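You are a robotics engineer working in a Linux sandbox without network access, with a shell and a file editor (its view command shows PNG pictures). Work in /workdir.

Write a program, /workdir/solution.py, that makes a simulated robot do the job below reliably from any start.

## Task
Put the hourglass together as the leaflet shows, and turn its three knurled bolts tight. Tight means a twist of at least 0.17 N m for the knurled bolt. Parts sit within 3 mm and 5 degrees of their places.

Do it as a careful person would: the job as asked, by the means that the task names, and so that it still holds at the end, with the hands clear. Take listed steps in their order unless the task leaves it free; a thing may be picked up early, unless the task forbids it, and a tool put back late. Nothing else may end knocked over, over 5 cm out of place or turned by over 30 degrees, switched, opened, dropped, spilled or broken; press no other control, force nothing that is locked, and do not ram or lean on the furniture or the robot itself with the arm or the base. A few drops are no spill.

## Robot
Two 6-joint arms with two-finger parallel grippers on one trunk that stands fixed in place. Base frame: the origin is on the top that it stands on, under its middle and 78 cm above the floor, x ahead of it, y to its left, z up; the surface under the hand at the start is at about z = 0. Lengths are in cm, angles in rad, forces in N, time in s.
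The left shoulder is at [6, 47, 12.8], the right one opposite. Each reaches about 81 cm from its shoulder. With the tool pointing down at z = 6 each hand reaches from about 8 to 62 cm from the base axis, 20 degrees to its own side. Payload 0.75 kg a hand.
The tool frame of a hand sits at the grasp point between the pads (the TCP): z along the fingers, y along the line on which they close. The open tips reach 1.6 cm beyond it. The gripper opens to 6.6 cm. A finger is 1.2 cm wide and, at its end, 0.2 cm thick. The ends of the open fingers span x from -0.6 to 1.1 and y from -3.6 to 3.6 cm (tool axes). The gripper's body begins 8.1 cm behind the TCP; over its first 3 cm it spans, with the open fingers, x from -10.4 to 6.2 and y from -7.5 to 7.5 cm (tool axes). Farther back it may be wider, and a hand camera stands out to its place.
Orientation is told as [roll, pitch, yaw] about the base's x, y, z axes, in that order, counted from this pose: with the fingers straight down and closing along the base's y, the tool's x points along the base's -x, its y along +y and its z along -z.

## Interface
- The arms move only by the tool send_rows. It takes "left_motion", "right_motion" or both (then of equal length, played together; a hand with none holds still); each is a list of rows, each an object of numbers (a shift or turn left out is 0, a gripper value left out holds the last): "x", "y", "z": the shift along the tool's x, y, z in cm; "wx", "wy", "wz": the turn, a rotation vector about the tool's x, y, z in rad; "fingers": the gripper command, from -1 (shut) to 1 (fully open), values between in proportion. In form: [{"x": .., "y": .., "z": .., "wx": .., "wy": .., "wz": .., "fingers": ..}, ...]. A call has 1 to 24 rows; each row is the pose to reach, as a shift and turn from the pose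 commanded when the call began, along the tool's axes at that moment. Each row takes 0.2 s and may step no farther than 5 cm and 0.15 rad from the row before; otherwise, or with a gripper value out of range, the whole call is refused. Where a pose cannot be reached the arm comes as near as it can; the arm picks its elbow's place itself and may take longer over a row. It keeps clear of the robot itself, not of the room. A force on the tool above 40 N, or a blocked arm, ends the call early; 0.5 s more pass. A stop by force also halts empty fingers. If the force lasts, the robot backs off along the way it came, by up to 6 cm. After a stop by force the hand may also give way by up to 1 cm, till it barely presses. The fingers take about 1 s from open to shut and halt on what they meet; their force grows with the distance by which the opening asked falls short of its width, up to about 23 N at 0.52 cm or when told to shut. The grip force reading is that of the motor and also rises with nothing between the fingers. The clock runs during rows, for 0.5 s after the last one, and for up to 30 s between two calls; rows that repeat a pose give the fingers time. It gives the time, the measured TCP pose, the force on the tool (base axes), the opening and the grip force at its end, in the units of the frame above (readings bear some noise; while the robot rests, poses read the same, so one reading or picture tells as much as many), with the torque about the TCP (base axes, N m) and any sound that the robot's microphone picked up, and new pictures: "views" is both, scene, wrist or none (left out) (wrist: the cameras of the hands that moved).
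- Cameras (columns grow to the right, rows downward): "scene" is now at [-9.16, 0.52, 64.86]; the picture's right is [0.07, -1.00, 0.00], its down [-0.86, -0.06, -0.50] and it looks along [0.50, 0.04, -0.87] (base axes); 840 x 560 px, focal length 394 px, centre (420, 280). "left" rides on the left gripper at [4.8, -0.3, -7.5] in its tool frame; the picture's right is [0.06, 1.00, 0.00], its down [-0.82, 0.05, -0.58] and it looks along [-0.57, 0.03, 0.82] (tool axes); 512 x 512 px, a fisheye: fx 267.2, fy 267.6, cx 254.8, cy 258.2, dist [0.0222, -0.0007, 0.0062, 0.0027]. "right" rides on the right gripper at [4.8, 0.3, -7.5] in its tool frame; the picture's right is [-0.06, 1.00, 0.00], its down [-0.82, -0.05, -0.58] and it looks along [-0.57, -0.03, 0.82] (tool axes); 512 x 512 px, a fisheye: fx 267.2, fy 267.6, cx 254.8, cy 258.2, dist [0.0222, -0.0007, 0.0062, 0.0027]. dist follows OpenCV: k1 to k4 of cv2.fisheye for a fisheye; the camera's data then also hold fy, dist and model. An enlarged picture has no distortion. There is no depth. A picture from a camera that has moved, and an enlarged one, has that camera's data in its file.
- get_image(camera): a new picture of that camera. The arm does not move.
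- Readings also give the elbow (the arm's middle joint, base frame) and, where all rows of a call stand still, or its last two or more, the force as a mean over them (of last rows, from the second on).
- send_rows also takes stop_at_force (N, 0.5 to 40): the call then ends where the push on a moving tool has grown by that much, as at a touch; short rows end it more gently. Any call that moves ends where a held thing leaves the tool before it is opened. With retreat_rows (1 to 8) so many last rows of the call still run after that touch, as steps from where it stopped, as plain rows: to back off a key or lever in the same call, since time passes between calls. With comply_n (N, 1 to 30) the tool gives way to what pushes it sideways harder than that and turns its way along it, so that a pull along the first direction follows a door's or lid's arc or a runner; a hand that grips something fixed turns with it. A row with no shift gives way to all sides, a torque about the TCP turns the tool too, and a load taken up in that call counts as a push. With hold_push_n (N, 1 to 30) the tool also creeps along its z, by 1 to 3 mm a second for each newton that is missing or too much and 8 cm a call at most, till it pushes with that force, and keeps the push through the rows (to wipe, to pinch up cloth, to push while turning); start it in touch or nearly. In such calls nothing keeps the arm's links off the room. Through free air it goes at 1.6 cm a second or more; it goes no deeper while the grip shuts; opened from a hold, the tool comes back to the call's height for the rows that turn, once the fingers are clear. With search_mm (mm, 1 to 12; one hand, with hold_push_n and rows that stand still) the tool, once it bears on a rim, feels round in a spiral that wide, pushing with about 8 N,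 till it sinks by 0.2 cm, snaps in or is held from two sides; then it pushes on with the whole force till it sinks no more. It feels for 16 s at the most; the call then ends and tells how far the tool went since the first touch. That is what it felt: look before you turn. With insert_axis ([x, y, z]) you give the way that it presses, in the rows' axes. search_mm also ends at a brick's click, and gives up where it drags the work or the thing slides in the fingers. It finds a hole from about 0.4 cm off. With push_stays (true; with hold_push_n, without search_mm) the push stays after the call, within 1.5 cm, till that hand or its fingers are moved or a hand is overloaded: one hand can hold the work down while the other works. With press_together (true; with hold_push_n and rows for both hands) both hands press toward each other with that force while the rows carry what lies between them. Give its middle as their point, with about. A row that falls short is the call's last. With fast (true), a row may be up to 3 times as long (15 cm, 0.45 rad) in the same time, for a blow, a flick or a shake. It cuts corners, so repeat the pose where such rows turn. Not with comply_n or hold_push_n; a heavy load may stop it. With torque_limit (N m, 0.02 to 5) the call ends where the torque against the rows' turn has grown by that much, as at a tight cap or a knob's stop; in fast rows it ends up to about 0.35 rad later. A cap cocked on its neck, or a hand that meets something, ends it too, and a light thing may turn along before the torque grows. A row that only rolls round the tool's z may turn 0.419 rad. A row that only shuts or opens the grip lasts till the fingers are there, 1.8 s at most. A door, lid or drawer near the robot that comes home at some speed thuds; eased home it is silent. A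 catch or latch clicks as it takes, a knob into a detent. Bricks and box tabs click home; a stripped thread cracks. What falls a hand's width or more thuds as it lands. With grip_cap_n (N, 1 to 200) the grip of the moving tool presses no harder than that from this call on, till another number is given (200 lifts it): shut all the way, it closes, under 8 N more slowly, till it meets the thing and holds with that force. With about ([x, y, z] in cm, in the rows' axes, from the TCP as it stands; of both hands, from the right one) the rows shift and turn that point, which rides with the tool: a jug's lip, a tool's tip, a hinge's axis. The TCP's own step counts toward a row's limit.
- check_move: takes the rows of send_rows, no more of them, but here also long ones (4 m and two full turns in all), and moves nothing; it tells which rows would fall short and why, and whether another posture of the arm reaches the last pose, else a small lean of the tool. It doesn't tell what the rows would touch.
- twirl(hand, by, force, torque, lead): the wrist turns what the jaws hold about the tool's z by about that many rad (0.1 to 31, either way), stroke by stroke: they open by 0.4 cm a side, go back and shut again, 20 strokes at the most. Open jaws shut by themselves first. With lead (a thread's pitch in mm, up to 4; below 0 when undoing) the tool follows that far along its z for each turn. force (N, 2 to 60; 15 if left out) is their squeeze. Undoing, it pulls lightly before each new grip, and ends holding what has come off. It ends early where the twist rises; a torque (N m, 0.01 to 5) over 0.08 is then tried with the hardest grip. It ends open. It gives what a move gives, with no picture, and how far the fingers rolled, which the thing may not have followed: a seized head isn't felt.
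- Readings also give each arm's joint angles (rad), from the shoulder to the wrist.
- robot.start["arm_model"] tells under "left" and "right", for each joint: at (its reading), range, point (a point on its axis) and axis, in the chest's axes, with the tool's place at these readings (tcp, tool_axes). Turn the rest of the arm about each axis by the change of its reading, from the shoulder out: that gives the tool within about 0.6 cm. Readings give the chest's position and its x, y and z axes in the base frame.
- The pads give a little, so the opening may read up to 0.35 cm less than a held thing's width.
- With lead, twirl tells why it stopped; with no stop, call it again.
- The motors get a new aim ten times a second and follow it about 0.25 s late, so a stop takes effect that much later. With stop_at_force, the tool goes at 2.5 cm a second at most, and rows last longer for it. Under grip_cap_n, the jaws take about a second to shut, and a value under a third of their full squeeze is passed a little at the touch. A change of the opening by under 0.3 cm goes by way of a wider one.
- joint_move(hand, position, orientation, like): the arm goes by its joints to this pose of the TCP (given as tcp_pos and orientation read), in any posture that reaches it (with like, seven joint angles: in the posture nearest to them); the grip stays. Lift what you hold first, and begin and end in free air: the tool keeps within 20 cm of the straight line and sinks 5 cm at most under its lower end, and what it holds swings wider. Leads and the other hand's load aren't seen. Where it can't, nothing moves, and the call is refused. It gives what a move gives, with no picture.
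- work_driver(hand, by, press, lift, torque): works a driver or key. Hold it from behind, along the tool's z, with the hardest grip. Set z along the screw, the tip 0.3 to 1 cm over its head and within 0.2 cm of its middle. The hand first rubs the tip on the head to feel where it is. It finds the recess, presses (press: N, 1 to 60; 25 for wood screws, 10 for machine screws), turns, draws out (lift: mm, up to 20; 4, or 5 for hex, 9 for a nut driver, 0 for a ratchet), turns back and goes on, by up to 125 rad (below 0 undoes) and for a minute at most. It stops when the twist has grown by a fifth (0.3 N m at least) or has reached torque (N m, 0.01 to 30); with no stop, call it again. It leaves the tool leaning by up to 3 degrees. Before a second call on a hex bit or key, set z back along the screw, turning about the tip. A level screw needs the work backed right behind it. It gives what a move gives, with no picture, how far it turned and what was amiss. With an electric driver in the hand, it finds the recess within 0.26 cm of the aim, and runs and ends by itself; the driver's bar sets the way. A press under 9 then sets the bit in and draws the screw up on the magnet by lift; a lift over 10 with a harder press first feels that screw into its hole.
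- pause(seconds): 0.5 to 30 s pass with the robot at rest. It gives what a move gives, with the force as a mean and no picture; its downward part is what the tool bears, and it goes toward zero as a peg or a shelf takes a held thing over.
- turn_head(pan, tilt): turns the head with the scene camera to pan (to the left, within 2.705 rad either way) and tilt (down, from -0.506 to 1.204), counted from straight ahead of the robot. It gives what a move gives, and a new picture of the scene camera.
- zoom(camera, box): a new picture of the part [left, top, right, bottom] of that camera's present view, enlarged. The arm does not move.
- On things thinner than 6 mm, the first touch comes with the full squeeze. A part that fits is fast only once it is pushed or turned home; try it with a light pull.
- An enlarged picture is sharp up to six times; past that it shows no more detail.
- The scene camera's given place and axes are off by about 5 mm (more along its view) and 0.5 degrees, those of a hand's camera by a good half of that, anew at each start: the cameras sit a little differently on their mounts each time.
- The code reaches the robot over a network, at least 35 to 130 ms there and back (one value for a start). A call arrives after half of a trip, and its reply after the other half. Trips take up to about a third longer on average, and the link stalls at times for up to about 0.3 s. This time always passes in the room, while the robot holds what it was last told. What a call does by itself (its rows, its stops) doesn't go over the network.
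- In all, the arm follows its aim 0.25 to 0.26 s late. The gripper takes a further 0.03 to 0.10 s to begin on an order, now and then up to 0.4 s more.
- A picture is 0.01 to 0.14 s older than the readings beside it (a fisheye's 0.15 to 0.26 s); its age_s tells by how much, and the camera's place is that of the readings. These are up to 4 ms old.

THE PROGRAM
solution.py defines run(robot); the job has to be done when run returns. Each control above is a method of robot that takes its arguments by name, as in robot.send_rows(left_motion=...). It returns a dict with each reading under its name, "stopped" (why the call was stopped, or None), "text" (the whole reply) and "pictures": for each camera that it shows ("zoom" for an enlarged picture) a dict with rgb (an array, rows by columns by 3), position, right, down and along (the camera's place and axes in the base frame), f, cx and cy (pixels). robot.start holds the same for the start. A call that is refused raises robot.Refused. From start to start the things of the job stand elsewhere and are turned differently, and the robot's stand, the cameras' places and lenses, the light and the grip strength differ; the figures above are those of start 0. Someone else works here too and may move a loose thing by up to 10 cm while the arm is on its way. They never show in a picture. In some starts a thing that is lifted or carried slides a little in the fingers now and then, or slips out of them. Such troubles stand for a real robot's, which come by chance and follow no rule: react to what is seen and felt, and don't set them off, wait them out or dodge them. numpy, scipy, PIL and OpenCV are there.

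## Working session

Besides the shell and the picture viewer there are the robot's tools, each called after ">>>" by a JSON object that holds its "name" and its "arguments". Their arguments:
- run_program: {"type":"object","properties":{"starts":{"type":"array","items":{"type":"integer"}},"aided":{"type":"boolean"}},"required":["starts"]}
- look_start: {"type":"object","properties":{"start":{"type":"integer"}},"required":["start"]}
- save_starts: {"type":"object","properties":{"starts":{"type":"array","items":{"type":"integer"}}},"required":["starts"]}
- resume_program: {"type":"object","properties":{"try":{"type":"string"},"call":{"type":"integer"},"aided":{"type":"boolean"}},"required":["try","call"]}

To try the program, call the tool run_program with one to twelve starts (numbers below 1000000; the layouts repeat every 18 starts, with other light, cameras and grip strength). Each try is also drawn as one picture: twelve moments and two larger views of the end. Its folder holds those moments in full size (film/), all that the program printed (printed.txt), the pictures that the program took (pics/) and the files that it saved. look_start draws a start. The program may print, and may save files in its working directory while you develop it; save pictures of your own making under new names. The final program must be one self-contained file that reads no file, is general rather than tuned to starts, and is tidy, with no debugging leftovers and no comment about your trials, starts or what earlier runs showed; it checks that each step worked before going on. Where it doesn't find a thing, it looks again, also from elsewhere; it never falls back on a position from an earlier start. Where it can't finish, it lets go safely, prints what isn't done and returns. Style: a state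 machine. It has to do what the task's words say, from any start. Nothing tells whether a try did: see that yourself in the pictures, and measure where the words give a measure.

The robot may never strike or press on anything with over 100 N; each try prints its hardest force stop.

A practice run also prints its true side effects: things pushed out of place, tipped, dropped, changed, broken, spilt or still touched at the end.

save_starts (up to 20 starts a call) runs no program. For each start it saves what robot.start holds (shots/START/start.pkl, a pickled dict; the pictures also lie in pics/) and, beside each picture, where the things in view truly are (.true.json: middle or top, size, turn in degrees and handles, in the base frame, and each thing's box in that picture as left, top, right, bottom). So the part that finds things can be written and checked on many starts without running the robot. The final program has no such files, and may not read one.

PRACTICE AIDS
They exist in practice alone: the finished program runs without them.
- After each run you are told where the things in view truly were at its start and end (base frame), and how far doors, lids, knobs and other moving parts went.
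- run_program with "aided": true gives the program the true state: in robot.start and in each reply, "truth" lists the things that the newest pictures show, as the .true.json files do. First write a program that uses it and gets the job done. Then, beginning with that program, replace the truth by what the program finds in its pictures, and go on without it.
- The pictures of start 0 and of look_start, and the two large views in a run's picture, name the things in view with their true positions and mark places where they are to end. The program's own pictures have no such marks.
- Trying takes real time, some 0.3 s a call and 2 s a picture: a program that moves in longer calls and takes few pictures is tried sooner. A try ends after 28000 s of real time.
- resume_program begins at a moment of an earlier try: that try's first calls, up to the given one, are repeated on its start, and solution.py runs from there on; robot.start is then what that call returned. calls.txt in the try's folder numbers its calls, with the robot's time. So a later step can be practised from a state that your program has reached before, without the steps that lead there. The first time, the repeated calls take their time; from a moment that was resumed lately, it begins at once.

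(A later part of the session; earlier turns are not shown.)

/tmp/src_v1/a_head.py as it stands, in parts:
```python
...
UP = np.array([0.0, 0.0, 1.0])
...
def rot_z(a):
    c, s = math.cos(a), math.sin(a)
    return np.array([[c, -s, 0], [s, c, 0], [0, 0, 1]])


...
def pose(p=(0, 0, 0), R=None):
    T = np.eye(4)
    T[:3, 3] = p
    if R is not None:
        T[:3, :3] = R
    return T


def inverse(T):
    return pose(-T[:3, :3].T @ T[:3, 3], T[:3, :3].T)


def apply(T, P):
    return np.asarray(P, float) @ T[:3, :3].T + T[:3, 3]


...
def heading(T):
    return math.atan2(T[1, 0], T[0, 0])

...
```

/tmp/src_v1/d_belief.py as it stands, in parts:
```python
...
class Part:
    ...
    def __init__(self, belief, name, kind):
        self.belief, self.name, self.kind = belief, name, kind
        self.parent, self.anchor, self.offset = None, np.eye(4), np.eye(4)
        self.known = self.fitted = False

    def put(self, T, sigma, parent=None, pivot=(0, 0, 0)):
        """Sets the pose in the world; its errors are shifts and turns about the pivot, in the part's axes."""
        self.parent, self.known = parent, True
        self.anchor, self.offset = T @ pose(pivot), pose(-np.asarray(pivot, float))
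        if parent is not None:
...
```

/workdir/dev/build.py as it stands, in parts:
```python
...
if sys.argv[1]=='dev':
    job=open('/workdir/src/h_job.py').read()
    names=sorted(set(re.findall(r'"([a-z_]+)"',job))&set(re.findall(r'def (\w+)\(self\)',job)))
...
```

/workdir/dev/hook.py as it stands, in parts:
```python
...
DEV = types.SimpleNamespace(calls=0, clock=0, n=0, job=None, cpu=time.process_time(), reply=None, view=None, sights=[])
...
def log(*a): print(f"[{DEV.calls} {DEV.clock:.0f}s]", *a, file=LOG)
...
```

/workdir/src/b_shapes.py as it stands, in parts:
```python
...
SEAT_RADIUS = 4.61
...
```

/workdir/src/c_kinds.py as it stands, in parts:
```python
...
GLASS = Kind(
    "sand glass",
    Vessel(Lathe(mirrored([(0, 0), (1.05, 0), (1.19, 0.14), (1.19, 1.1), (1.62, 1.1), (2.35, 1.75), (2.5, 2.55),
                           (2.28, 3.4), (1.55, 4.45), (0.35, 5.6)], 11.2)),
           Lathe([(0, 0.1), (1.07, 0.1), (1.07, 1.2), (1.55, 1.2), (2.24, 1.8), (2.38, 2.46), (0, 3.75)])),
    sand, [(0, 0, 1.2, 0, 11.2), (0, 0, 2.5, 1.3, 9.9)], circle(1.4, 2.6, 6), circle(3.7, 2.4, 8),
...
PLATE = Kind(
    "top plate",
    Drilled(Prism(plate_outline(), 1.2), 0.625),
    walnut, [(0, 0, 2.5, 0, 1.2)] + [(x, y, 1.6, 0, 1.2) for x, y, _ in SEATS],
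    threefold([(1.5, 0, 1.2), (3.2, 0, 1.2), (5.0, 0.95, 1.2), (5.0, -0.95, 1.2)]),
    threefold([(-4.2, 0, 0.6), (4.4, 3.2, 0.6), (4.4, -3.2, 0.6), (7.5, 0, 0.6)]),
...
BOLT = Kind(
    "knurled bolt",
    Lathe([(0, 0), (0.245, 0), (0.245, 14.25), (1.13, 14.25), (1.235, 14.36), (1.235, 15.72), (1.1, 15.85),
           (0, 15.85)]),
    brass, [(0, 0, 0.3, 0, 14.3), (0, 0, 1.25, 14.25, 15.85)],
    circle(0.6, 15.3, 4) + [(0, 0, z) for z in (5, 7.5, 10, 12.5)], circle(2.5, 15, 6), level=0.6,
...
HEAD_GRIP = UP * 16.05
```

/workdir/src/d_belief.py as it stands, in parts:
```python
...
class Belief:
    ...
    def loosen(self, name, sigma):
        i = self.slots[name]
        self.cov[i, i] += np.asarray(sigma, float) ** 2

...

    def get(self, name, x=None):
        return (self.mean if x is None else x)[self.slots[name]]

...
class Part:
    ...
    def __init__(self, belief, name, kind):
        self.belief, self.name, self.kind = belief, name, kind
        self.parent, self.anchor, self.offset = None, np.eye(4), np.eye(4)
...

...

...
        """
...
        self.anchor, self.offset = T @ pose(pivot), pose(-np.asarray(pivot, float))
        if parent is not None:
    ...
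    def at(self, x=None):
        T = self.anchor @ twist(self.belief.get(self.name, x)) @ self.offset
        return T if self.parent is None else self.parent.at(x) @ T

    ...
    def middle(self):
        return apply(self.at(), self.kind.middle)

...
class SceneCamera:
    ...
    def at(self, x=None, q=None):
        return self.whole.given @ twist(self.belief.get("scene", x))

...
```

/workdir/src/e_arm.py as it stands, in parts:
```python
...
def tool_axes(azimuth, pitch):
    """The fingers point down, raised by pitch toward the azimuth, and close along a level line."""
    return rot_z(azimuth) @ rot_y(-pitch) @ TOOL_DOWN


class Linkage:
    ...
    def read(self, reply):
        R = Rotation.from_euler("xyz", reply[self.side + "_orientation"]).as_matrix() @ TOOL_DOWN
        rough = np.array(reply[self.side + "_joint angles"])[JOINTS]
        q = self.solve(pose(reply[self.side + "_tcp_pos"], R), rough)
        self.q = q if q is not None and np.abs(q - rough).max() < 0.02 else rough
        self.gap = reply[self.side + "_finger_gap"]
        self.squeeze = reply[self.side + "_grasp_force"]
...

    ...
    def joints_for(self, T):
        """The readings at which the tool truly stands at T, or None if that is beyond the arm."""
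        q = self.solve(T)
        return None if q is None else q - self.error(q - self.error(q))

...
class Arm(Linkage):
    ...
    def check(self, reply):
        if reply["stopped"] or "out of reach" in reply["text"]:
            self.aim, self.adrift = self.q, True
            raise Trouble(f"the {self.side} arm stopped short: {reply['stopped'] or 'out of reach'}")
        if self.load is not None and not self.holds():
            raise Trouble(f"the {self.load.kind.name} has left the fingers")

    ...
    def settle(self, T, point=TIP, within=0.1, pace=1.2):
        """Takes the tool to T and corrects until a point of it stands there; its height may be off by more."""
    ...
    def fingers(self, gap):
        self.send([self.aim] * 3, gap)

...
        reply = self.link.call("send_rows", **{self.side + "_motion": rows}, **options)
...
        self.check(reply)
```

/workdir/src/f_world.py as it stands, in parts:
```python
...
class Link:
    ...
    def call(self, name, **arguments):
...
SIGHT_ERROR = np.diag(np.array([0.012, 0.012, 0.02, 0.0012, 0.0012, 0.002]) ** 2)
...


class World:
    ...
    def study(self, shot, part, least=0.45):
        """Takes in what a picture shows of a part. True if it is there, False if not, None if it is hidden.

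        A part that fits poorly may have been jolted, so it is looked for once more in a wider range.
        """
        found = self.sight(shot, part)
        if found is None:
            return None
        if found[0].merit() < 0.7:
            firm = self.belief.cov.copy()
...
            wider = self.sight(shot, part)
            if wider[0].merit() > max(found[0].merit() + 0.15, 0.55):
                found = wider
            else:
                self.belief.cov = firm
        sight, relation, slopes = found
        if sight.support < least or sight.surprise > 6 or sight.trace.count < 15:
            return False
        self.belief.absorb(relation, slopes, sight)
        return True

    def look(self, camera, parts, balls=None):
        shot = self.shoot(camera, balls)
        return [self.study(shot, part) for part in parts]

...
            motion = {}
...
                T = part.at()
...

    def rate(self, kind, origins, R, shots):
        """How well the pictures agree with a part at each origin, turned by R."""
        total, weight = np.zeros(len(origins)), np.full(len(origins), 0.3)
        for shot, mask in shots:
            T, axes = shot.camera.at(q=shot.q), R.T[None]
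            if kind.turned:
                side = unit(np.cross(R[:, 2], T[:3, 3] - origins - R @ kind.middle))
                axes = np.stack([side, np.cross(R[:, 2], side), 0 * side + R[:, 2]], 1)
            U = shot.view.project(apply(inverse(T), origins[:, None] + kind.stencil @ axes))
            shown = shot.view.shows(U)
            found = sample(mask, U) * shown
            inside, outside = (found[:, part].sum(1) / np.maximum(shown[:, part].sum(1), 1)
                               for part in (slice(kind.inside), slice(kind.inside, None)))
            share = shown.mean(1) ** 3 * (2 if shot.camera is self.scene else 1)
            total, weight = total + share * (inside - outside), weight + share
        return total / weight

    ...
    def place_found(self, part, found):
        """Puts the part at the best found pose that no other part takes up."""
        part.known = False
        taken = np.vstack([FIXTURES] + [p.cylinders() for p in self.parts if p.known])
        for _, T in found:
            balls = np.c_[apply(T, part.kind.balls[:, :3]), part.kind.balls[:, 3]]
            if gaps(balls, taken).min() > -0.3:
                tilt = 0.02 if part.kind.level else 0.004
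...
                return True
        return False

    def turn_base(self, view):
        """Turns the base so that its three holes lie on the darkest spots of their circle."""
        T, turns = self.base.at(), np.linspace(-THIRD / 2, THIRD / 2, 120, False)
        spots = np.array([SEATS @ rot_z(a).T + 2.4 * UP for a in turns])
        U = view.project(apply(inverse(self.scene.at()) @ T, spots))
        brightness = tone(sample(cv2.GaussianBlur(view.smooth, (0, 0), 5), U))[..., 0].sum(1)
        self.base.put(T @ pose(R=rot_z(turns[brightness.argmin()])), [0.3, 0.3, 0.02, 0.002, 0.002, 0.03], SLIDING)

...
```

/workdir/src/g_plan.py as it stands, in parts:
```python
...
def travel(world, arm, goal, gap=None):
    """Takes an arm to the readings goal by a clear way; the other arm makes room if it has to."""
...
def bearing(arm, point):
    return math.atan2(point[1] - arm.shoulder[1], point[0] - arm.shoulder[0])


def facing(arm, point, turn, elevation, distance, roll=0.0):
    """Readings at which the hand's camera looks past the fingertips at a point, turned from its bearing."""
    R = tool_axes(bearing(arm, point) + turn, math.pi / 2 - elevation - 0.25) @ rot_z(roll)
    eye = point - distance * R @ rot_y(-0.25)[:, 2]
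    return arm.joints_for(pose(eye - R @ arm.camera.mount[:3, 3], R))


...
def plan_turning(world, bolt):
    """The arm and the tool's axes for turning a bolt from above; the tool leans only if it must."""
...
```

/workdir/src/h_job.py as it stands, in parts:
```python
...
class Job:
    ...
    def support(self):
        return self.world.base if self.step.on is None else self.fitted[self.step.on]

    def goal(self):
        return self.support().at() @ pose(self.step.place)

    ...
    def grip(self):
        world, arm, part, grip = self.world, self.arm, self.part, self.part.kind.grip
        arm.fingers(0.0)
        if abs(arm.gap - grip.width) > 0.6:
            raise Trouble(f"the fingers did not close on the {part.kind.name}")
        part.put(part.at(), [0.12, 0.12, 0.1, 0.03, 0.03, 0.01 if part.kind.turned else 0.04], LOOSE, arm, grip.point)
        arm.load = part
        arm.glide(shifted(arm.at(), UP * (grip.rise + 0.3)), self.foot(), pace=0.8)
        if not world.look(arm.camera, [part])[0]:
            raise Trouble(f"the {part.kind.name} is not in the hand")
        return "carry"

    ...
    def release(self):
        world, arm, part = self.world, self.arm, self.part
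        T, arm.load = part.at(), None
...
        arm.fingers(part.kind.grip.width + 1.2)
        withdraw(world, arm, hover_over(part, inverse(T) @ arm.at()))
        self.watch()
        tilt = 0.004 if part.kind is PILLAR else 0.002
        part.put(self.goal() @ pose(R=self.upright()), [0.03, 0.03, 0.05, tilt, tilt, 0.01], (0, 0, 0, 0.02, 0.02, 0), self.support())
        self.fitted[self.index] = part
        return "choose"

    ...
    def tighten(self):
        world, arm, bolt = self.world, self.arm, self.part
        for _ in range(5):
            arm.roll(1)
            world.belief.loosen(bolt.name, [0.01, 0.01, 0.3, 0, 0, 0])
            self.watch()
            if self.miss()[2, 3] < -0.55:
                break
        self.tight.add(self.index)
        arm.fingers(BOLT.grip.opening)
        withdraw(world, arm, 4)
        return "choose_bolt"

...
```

```bash
cd /workdir; grep -v "  see " runs/015_start0/log.txt | sed -n 1,75p | cut -c1-200
```

```text
[295 0s] STATE choose step 6 cpu 0 right top plate 1
[295 0s]   grasp right knurled bolt 1 tool z [ 0.52  0.3  -0.8 ] q [ 0.81 -0.36  2.29 -0.34  0.61  0.51]
[295 0s] STATE approach step 7 cpu 1 right knurled bolt 1
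[297 448s]   move r n=23 tip [ 33.21 -23.94  18.77] err [ 0.08 -0.01 -0.17] dq [-4.  4.  1.  6. -4. -6.] F [2.9 2.1 1. ] gap 4.25 0.1
[299 451s]   move r n=2 tip [ 33.66 -23.75  17.15] err [0.01 0.05 0.  ] dq [ 1.  2. -3.  1.  2. -3.] F [ 0.  -0.4  0.6] gap 4.25 0.1
[301 453s]   move r n=3 tip [ 33.59 -23.78  15.04] err [-0.05  0.04 -0.06] dq [ 5.  2. -1. -7.  4. 13.] F [1.4 0.4 1.6] gap 4.25 0.1
[302 453s] STATE grip step 7 cpu 2 right knurled bolt 1
[303 455s]   fingers r 0.00 -> 2.39 f 23.6 shift [-0.01 -0.01 -0.04]
[304 458s]   move r n=8 tip [ 33.39 -23.77  19.7 ] err [-0.2   0.01 -0.23] dq [ 4. -1.  7.  0. -1.  1.] F [-0.1  0.6 -3.1] gap 2.39 23.4
[305 458s] STATE carry step 7 cpu 2 right knurled bolt 1
[306 463s]   move r n=14 tip [33.09 -4.92 31.32] err [0.01 0.07 0.03] dq [ 1.  3. -5. -0.  2. -2.] F [-1.  -0.6 -0.9] gap 2.39 22.6
[308 470s]   move l n=25 tip [28.46  3.65 21.28] err [-0.14 -0.18 -0.13] dq [ 4.  5. -4.  1.  3.  3.] F [ 1.  -2.3  0.8] gap 6.58 0.1
[310 470s]   MISS [-0.008 -0.653 15.3  ] lean [0.009 0.042]  [True, True]
[310 470s] STATE align step 7 cpu 4 right knurled bolt 1
[311 474s]   move r n=6 tip [33.33 -5.02 30.02] err [ 0.17 -0.05 -0.32] dq [ -4.  -1.  12.   3. -12.  -7.] F [1.2 2.7 2. ] gap 2.39 22.9
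[312 476s]   inch r want [-0.15  0.05  0.33] got [-0.19 -0.17 -0.09] daim [  0. -10.   0.   3.   0.   0.] dq [ 0. -1.  1.  1.  7. -0.] F -2.4 off 0.222 h 0.69
[313 477s]   inch r want [0.04 0.22 0.41] got [-0.06  0.05  0.3 ] daim [ 0. -7.  0.  2. -5.  5.] dq [-0. -6. -0.  0. -1.  7.] F -1.6 off 0.191 h 0.99
[314 478s]   inch r want [0.1  0.17 0.11] got [0.07 0.06 0.16] daim [ 0.  0.  0.  1. -4. -6.] dq [ 1. -2. -1. -2. -2.  2.] F -3.8 off 0.105 h 1.15
[316 478s]   MISS [-0.081  0.132 14.273] lean [ 0.011 -0.029]  [True, True]
[316 478s] STATE centre step 7 cpu 6 right knurled bolt 1
[317 482s]   inch r want [ 0.12 -0.18 -0.35] got [ 0.2  -0.09  0.13] daim [ 0. 30.  0. -7.  7.  0.] dq [-1. -1. -3. -4.  1. -4.] F -1.9 off 0.123 h 1.30
[318 483s]   inch r want [-0.08 -0.09 -0.35] got [-0.15  0.02 -0.32] daim [0. 6. 0. 0. 4. 0.] dq [ 3.  7. -1. -1.  4.  0.] F -0.5 off 0.129 h 0.98
[319 484s]   inch r want [ 0.07 -0.11 -0.35] got [ 0.    0.01 -0.03] daim [ 0.  6.  0. -3.  2.  0.] dq [-1.  0.  0.  2. -1. -3.] F 0.0 off 0.136 h 0.95
[320 486s]   inch r want [ 0.06 -0.12 -0.35] got [-0.1  -0.11 -0.46] daim [ 0.  6.  0. -3.  2.  0.] dq [ 1.  7.  2. -2.  3.  3.] F -1.6 off 0.158 h 0.48
[321 487s]   inch r want [ 0.16 -0.01 -0.31] got [ 0.12 -0.11 -0.46] daim [ 0.  6.  0. -3. -5.  0.] dq [-3. 10. -2.  1.  3. -4.] F -1.4 off 0.107 h 0.03
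[322 489s]   inch r want [0.04 0.1  0.14] got [0.14 0.23 0.14] daim [  0. -26.   0.   3.  -3.   0.] dq [-0. -0. -0.  2. -8. -1.] F 0.2 off 0.163 h 0.16
[323 490s]   inch r want [-0.1  -0.13  0.01] got [-0.17 -0.3  -0.11] daim [0. 0. 0. 0. 8. 0.] dq [-0. -1.  1. -1. 10.  1.] F -3.0 off 0.189 h 0.05
[324 492s]   inch r want [0.08 0.17 0.12] got [0.09 0.17 0.1 ] daim [ 0.  0.  0.  1. -8.  0.] dq [-1.  0. -1.  3. -5. -2.] F 0.5 off 0.016 h 0.16
[326 492s]   MISS [ 0.131 -0.082 13.308] lean [ 0.016 -0.004]  [True, True]
[327 495s]   inch r want [-0.08  0.03 -0.04] got [0.04 0.09 0.09] daim [ 0. -0.  0.  2.  0.  0.] dq [ 2. -1. -1. -3. -3.  3.] F -2.2 off 0.133 h 0.30
[328 496s]   inch r want [-0.12 -0.06 -0.13] got [-0.14 -0.11 -0.32] daim [ 0. 26.  0.  1.  7.  0.] dq [-0.  4.  1.  1.  5.  1.] F -2.9 off 0.058 h -0.02
[329 497s]   inch r want [0.02 0.05 0.19] got [0.09 0.23 0.07] daim [  0. -27.   0.   0.  -6.   0.] dq [ 0. -0.  1.  2. -9. -3.] F 0.5 off 0.188 h 0.05
[330 499s]   inch r want [-0.07 -0.18  0.12] got [-0.13 -0.18  0.06] daim [ 0. -3.  0. -3.  8.  0.] dq [ 0. -4.  2. -1.  5. -1.] F 1.4 off 0.064 h 0.11
[331 500s]   inch r want [0.06 0.01 0.05] got [ 0.03 -0.01 -0.05] daim [ 0.  0.  0. -1. -5.  0.] dq [-1.  0.  2.  1. -2. -1.] F -2.6 off 0.041 h 0.06
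[332 502s]   inch r want [0.04 0.02 0.11] got [-0.04 -0.07  0.02] daim [ 0. -2.  0.  0. -1.  0.] dq [-0. -0. -1. -0.  3.  0.] F -3.1 off 0.113 h 0.08
[333 503s]   inch r want [0.08 0.08 0.09] got [0.11 0.   0.05] daim [ 0.  0.  0.  0. -3.  0.] dq [ 1. -0. -1. -4. -2.  2.] F -0.7 off 0.083 h 0.12
[334 504s]   inch r want [-0.03  0.08  0.05] got [0.06 0.12 0.13] daim [ 0.  0.  0.  3. -1.  0.] dq [ 2. -1. -1. -3. -3.  3.] F -0.8 off 0.089 h 0.25
[335 506s]   inch r want [-0.08 -0.04 -0.08] got [-0.2  -0.18 -0.09] daim [0. 0. 0. 1. 6. 0.] dq [-2. -1.  1.  5.  7. -4.] F -2.0 off 0.184 h 0.16
[336 507s]   inch r want [0.12 0.14 0.01] got [0.04 0.16 0.13] daim [ 0.  0.  0.  0. -8.  0.] dq [ 1.  0. -3.  0. -3.  1.] F -2.8 off 0.079 h 0.29
[337 509s]   inch r want [ 0.08 -0.02 -0.12] got [0.14 0.2  0.12] daim [ 0. 26.  0. -3.  0.  0.] dq [-0. -1.  2.  1. -9. -0.] F -1.9 off 0.229 h 0.40
[338 510s]   inch r want [-0.06 -0.22 -0.23] got [-0.12 -0.13 -0.21] daim [ 0.  3.  0. -2.  9.  0.] dq [-1.  1.  2.  2.  4. -2.] F -0.6 off 0.105 h 0.20
[339 512s]   inch r want [ 0.06 -0.09 -0.03] got [-0.08 -0.29 -0.1 ] daim [ 0.  0.  0. -2.  1.  0.] dq [-1.  0. -1. -1. 10. -1.] F -0.8 off 0.240 h 0.10
[340 513s]   inch r want [0.14 0.2  0.07] got [0.46 0.15 0.12] daim [  0.   0.   0.   0. -10.   0.] dq [  1.   0.   0. -11. -13.   7.] F -0.9 off 0.321 h 0.22
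[341 514s]   inch r want [-0.32  0.04 -0.05] got [-0.4   0.1  -0.06] daim [0. 0. 0. 8. 8. 4.] dq [ 1.  1. -0.  9.  5. -0.] F 0.0 off 0.099 h 0.16
[341 514s] STATE enter step 7 cpu 7 right knurled bolt 1
[341 514s] STATE peck step 7 cpu 7 right knurled bolt 1
[343 514s]   MISS [ 0.06  -0.027 13.276] lean [ 0.017 -0.004]  [True, True]
[343 514s] STATE centre step 7 cpu 9 right knurled bolt 1
[345 514s]   MISS [ 0.056 -0.034 13.271] lean [ 0.017 -0.004]  [True, True]
[345 514s] STATE enter step 7 cpu 10 right knurled bolt 1
[346 519s]   inch r want [ 0.   0.  -0.2] got [ 0.04  0.03 -0.09] daim [ 0.  4.  0. -0.  0.  0.] dq [-0.  1.  1. -0. -3.  1.] F 0.3 off 0.087 h 0.08
[347 520s]   inch r want [ 0.   0.  -0.2] got [-0.17 -0.05 -0.38] daim [0. 4. 0. 0. 0. 0.] dq [-1.  6.  1.  5.  4. -2.] F -2.5 off 0.102 h -0.30
[348 521s]   inch r want [ 0.   0.  -0.2] got [-0.06 -0.04 -0.12] daim [0. 4. 0. 0. 0. 0.] dq [ 1.  3. -2. -1.  4.  3.] F -2.2 off 0.164 h -0.41
[348 521s] STATE insert step 7 cpu 10 right knurled bolt 1
[349 524s]   move r n=6 tip [33.31 -4.77 27.92] err [0.15 0.24 0.16] dq [ 2.  4. -6. -4. -8.  3.] F [ 2.1  2.  -1.1] gap 2.39 23.6
[351 524s]   MISS [ 0.154  0.152 11.736] lean [ 0.001 -0.007]  [True, True]
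[352 530s]   move r n=12 tip [33.42 -4.72 23.4 ] err [0.17 0.16 0.13] dq [ 1.  4. -6. -5. -4.  7.] F [0.3 1.1 1.6] gap 2.39 23.0
[354 530s]   MISS [0.262 0.213 7.3  ] lean [ 0.001 -0.004]  [True, True]
[355 535s]   move r n=11 tip [33.48 -4.55 19.44] err [0.16 0.28 0.29] dq [  0.   4. -11.   2.  -2.  -4.] F [-0.5 -1.3 -1.2] gap 2.39 23.0
[357 535s]   MISS [0.115 0.096 3.131] lean [0.014 0.013]  [True, True]
[358 539s]   move r n=8 tip [33.54 -4.51 16.6 ] err [0.18 0.29 0.32] dq [  0.   4. -13.   0.   1.  -5.] F [0.4 1.2 1.1] gap 2.39 23.1
[359 541s]   inch r want [ 0.   0.  -0.2] got [-0.02  0.04 -0.15] daim [ 0.  8.  0.  0. -1.  0.] dq [ 2.  0.  6. -2. -8.  4.] F 1.6 off 0.472 h -12.94
[360 542s]   inch r want [ 0.   0.  -0.2] got [-0.07 -0.09 -0.26] daim [ 0.  4.  0.  0. -1.  0.] dq [-2.  4.  2.  6. -0. -4.] F 0.3 off 0.361 h -13.20
[362 542s]   MISS [ 0.183  0.187 -0.041] lean [0.007 0.011]  [True, None]
[362 542s] STATE release step 7 cpu 17 right knurled bolt 1
[363 546s]   fingers r 3.67 -> 3.7 f 0.1 shift [ 0.05 -0.01 -0.02]
[364 549s]   move r n=6 tip [32.56 -6.86 19.06] err [ 0.11 -0.09 -0.16] dq [-2.  3.  0. -3.  1.  4.] F [ 1.6  2.8 -0.3] gap 3.7 0.0
[366 549s]   MISS [ 0.148  0.245 -0.278] lean [-0.005 -0.   ]  [False, True]
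[366 549s] STATE choose step 7 cpu 19 right knurled bolt 1
[366 549s]   grasp right knurled bolt 3 tool z [ 0.52  0.3  -0.8 ] q [ 0.99 -0.55  2.43 -0.46  0.72  0.73]
[366 549s] STATE approach step 8 cpu 20 right knurled bolt 3
[367 556s]   move r n=13 tip [ 27.14 -25.44  19.06] err [0.   0.17 0.06] dq [ 2.  4. -4.  2. -1.  2.] F [1.9 2.6 0.8] gap 4.19 0.0
[369 558s]   move r n=3 tip [ 27.91 -25.55  17.2 ] err [-0.   -0.05  0.06] dq [-2. -3.  1.  3. -0. -0.] F [ 0.  -1.2  0.2] gap 4.19 0.1
[371 560s]   move r n=3 tip [ 27.9  -25.35  15.01] err [-0.02  0.15 -0.09] dq [ 0.  5. -1.  5. -4. -5.] F [-0.8  1.3  1. ] gap 4.19 0.1
[372 562s]   inch r want [ 0.02 -0.15  0.08] got [ 0.08 -0.22  0.08] daim [  0. -17.   0.  -4.  10.   3.] dq [-4. -3. -1. -2.  7. -6.] F -0.1
```

```bash
cd /workdir; python3 - <<'E'
import re
p='src/d_belief.py'; s=open(p).read()
s=s.replace('''    def get(self, name, x=None):''','''    def stir(self, motion):
        """Allows for an unknown amount of one motion, which several blocks make together."""
        way = np.zeros(len(self.mean))
        for name, share in motion.items():
            way[self.slots[name]] = share
        self.cov += np.outer(way, way)

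    def get(self, name, x=None):''')
s=s.replace('''        self.known = self.fitted = False

    def put(self, T, sigma, parent=None, pivot=(0, 0, 0)):
        """Sets the pose in the world; its errors are shifts and turns about the pivot, in the part's axes."""
        self.parent, self.known = parent, True
''','''        self.known, self.freedom = False, np.zeros(6)

    def put(self, T, sigma, freedom, parent=None, pivot=(0, 0, 0)):
        """Sets the pose in the world, how well it is known and how far a jolt may change it.

        Both are shifts and turns about the pivot, in the part's axes.
        """
        self.parent, self.known, self.freedom = parent, True, np.array(freedom)
''')
open(p,'w').write(s)
p='src/f_world.py'; s=open(p).read()
s=s.replace('''JOLT = (0.25, 0.25, 0.25, 0.05, 0.05, 0.03)
''','''LOOSE, SLIDING = (0.25, 0.25, 0.25, 0.05, 0.05, 0.03), (0.3, 0.3, 0, 0, 0, 0.05)
''')
s=s.replace("self.belief.loosen(part.name, JOLT)","self.belief.loosen(part.name, part.freedom)")
s=s.replace('''                part.put(T, [0.5, 0.5, 0.3 if part.kind is GLASS else 0.05, tilt, tilt, 0.01 if part.kind.turned else 0.1])
''','''                part.put(T, [0.5, 0.5, 0.3 if part.kind is GLASS else 0.05, tilt, tilt, 0.01 if part.kind.turned else 0.1],
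                         np.add(SLIDING, (0, 0, 0, tilt, tilt, 0)))
''')
s=s.replace("[0.3, 0.3, 0.02, 0.002, 0.002, 0.03])","[0.3, 0.3, 0.02, 0.002, 0.002, 0.03], SLIDING)")
s=s.replace('''    def rate(self, kind''','''    def sway(self, frame, amount):
        """Allows for a push on the frame's top, which shifts and twists the plate and leans the pillars."""
        for shift, turn in (((amount, 0, 0), 0), ((0, amount, 0), 0), ((0, 0, 0), amount / SEAT_RADIUS)):
            motion = {}
            for part in frame:
                T = part.at()
                moved = shift + turn * np.cross(UP, T[:3, 3] - self.base.at()[:3, 3])
                parts = (moved, turn * UP) if part.kind is PLATE else (0 * UP, np.cross(UP, moved) / 12.4)
                motion[part.name] = (np.array(parts) @ T[:3, :3]).ravel()
            self.belief.stir(motion)

    def rate(self, kind''')
open(p,'w').write(s)
p='src/e_arm.py'; s=open(p).read()
s=s[:s.index("    def twirl(")]+'''    def roll(self, angle, **options):
        """Turns the tool about its own axis, clockwise as seen from behind."""
        count = math.ceil(abs(angle) / 0.4)
        rows = [{"wz": angle * (k + 1) / count} for k in range(count)]
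        reply = self.link.call("send_rows", **{self.side + "_motion": rows}, **options)
        self.aim = self.aim + np.eye(6)[5] * self.sign * angle
        self.lead[5] = np.sign(self.sign * angle)
        self.check(reply)


'''
s=s.replace('''        self.force = np.array(reply[self.side + "_ft_force"])''','''        self.force, self.torque = np.array(reply[self.side + "_ft_force"]), np.array(reply[self.side + "_ft_torque"])''')
open(p,'w').write(s)
p='src/h_job.py'; s=open(p).read()
s=s.replace("0.01 if part.kind.turned else 0.04], arm, grip.point)","0.01 if part.kind.turned else 0.04], LOOSE, arm, grip.point)")
s=s.replace("part.put(T, [0.1, 0.1, 0.1, 0.02, 0.02, 0.01], self.support())","part.put(T, [0.1, 0.1, 0.1, 0.02, 0.02, 0.01], LOOSE, self.support())")
s=s.replace("[0.03, 0.03, 0.05, tilt, tilt, 0.01], self.support())","[0.03, 0.03, 0.05, tilt, tilt, 0.01], (0, 0, 0, 0.02, 0.02, 0), self.support())")
s=s.replace("arm.twirl(by=31, lead=0.8, torque=0.3)","arm.roll(1)")
open(p,'w').write(s)
E
cat > dev/x_turn.py <<'E'

def truth_line(w):
    w.link.call("zoom", camera="scene", box=[380, 170, 560, 330])
    out = []
    for t in DEV.truth if isinstance(DEV.truth, list) else DEV.truth.get("things", []):
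        if "base" in t["name"] or ("bolt" in t["name"] and "block" not in t["name"]): out.append(f"{t['name'][-4:]} {t['centre']} {t['yaw']} t{t['tilt']}" + "".join(f" {k}={v}" for k, v in t.items() if k not in ("name", "centre", "yaw", "tilt", "size", "box", "foot_top_z")))
    log("  TRUTH", "; ".join(out))
def reset_stack(job):
    w = job.world; base = w.base
    T = base.at(); base.put(pose((T[0, 3], T[1, 3], 0), rot_z(heading(T))), [0.3, 0.3, 0.02, 0.002, 0.002, 0.03], SLIDING)
    for i, p in enumerate(job.fitted):
        job.index = i
        p.put(job.goal(), [0.03, 0.03, 0.1 if p.kind is BOLT else 0.03, 0.003, 0.003, 0.01], (0.05, 0.05, 0.1 * (p.kind is BOLT), 0.01, 0.01, 0.0) if p.kind is not PLATE else (0.1, 0.1, 0, 0, 0, 0.02), job.support())
    for arm in w.arms:
        w.belief.loosen(arm.side + " zero", [0.004] * 6); w.belief.loosen(arm.side + " camera", [0.05, 0.05, 0.05, 0.002, 0.002, 0.002])
def survey_stack(job, cams, amount=0.05):
    w = job.world; w.sway(job.fitted[3:7], amount); w.belief.loosen(w.base.name, np.array(SLIDING) * amount)
    parts = [w.base] + job.fitted[3:]
    balls = np.vstack([p.balls() for p in parts[1:]])
    for c in cams: w.look(c, parts, balls if c is w.scene else None)
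    log("  BELIEF base", w.base.at()[:3, 3].round(2), "yaw %.1f" % math.degrees(heading(w.base.at())), [p.middle().round(2).tolist() for p in job.fitted[7:]])
def state(arm, tag):
    log(f"  {tag} lag", ((arm.aim - arm.q) * 1e3).round(0), "T", arm.torque, "F", arm.force, "gap", arm.gap, arm.squeeze, "tcp", apply(arm.at(), UP).round(2), DEV.reply.get("sound", ""), [l for l in DEV.reply["text"].split("\n") if "sound" in l or "allow" in l and arm.side in l])
def experiment(job):
    w = job.world; reset_stack(job)
    for arm in w.arms: travel(w, arm, arm.home)
    survey_stack(job, [w.scene]); truth_line(w)
    for arm in w.arms:
        for view in ((0, 0.8, 32, 0), (0.6, 0.7, 34, 0)):
            travel(w, arm, facing(arm, w.base.middle() + 8 * UP, *view), 6.6); survey_stack(job, [arm.camera])
        travel(w, arm, arm.home)
    job.index = 7; bolt = job.part = job.fitted[7]
    arm, R = plan_turning(w, bolt); job.arm = arm
    head = apply(bolt.at(), HEAD_GRIP); R = tool_axes(bearing(arm, head), 0)
    travel(w, arm, arm.joints_for(pose(head + 3.5 * UP, tool_axes(bearing(arm, head), 0.15))), 4.2)
    survey_stack(job, [arm.camera])
    arm.settle(pose(apply(bolt.at(), HEAD_GRIP), R), UP, 0.1); survey_stack(job, [arm.camera])
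    arm.settle(pose(apply(bolt.at(), HEAD_GRIP), R), UP, 0.08)
    for s in (1, -1):
        r = w.link.call("check_move", **{arm.side + "_motion": [{"wz": s * 0.4 * k} for k in range(1, 8)]}); log("CHECK", r["text"])
    state(arm, "start")
    for a in (-2.2, 2.2, 2.2, -2.2, -2.2):
        arm.roll(a); state(arm, f"free {a}"); survey_stack(job, [arm.camera])
        log("   axis off", (inverse(arm.at()) @ pose(apply(bolt.at(), HEAD_GRIP)))[:3, 3].round(2))
    for k in range(13):
        arm.fingers(0.0); state(arm, "shut")
        for j in range(4 if k < 7 else 11):
            arm.roll(1.1 if k < 7 else 0.4); state(arm, f"stroke {k}.{j}")
        arm.fingers(3.6); state(arm, "open")
        arm.roll(-4.4); w.belief.loosen(bolt.name, [0, 0, 0.08, 0, 0, 0]); survey_stack(job, [arm.camera], 0.2); truth_line(w)
        log("   axis off", (inverse(arm.at()) @ pose(apply(bolt.at(), HEAD_GRIP)))[:3, 3].round(2))
        if k in (3, 6): arm.settle(pose(apply(bolt.at(), HEAD_GRIP), arm.at()[:3, :3]), UP, 0.1) if False else None
E
sed -i 's/            for arm in job.world.arms: arm.read(robot.start); arm.__dict__.setdefault(.lead., np.zeros(6))/            for arm in job.world.arms: arm.read(robot.start)/' dev/hook.py
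python3 dev/build.py dev 'runs/015_start0/ck/0612_choose_bolt.pkl' dev/x_turn.py
```

```text
/workdir/runs/015_start0/ck/0612_choose_bolt.pkl
```

>>> {"name": "resume_program", "arguments": {"try": "015_start0", "call": 612, "aided": true}}

```text
start 0: the program ran to its end; ended at 1071 s after 131 calls; force stops 0; side effects: hourglass bolt2 is still touched; picture: runs/016_start0/film.png
truly, at the start (base frame, cm): hourglass base middle [28.3, -5.4, 1.3], turned -87.0 degrees; dark cork ring middle [8.9, 7.6, 0.9], turned -57.0 degrees; dark cork ring middle [38.9, 26.8, 0.9], turned -47.0 degrees; sand glass middle [16.8, 27.3, 5.6], turned -3.0 degrees; walnut pillar middle [28.7, 18.1, 8.2], turned -86.0 degrees; walnut pillar middle [34.6, 18.5, 8.2], turned -86.0 degrees; walnut pillar middle [40.6, 18.9, 8.2], turned -86.0 degrees; three-armed top plate middle [45.0, -10.7, 0.6], turned -49.0 degrees; knurled bolt middle [21.6, -27.3, 8.5], turned -74.0 degrees; knurled bolt middle [27.3, -25.7, 8.5], turned -74.0 degrees; knurled bolt middle [33.1, -24.1, 8.5], turned -74.0 degrees; bolt block middle [27.2, -25.7, 2.0], turned -74.0 degrees; peg board middle [34.9, 14.5, 2.0], turned -86.0 degrees; rolled green yoga mat middle [52.5, -38.8, 6.1], its own corners [[83.0, -35.7, 5.6], [22.0, -35.7, 5.5], [22.0, -50.2, 6.1], [83.0, -50.2, 6.2]], 11% lying open; leaflet middle [67.4, -4.1, 13.3], turned -82.0 degrees
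truly, at the end (base frame, cm): hourglass base middle [28.3, -5.3, 1.4], turned -89.0 degrees; dark cork ring middle [28.3, -5.3, 2.8], turned -42.0 degrees; dark cork ring middle [28.0, -4.9, 13.5], turned 44.0 degrees; sand glass middle [28.2, -5.1, 8.1], turned -3.0 degrees; walnut pillar middle [32.8, -4.9, 8.6], turned -37.0 degrees; walnut pillar middle [25.8, -1.0, 8.3], turned -112.0 degrees; walnut pillar middle [25.9, -9.0, 8.6], turned -173.0 degrees; three-armed top plate middle [27.4, -3.7, 14.9], turned 31.0 degrees; knurled bolt middle [25.9, -9.0, 9.9], turned -87.0 degrees; knurled bolt middle [25.8, -1.0, 9.5], turned -67.0 degrees; knurled bolt middle [32.7, -5.0, 9.4], turned -69.0 degrees; bolt block middle [27.2, -25.7, 2.0], turned -74.0 degrees; peg board middle [34.9, 14.5, 2.0], turned -86.0 degrees; leaflet middle [67.4, -4.1, 13.3], turned -82.0 degrees; hand towel middle [54.1, 47.0, 0.3], its own corners [[29.7, 61.5, 0.4], [29.5, 33.8, 0.4], [77.7, 33.1, 0.4], [77.9, 60.7, 0.3]], 100% lying open; rolled green yoga mat middle [52.5, -38.8, 6.1], its own corners [[83.0, -35.7, 5.6], [22.0, -35.7, 5.5], [22.0, -50.2, 6.1], [83.0, -50.2, 6.2]], 11% lying open
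~~~~^^^^^^^^^^^^^^^^^^^^^^^
  File "solution.py", line 966, in roll
    self.check(reply)
    ~~~~~~~~~~^^^^^^^
  File "solution.py", line 869, in check
    raise Trouble(f"the {self.side} arm stopped short: {reply['stopped'] or 'out of reach'}")
<run_path>.Trouble: the right arm stopped short: stopped in row 1 (right hand): the held thing left the tool; the commanded pose is now the measured one

calls 743 clock 1070.9 cpu 20
```

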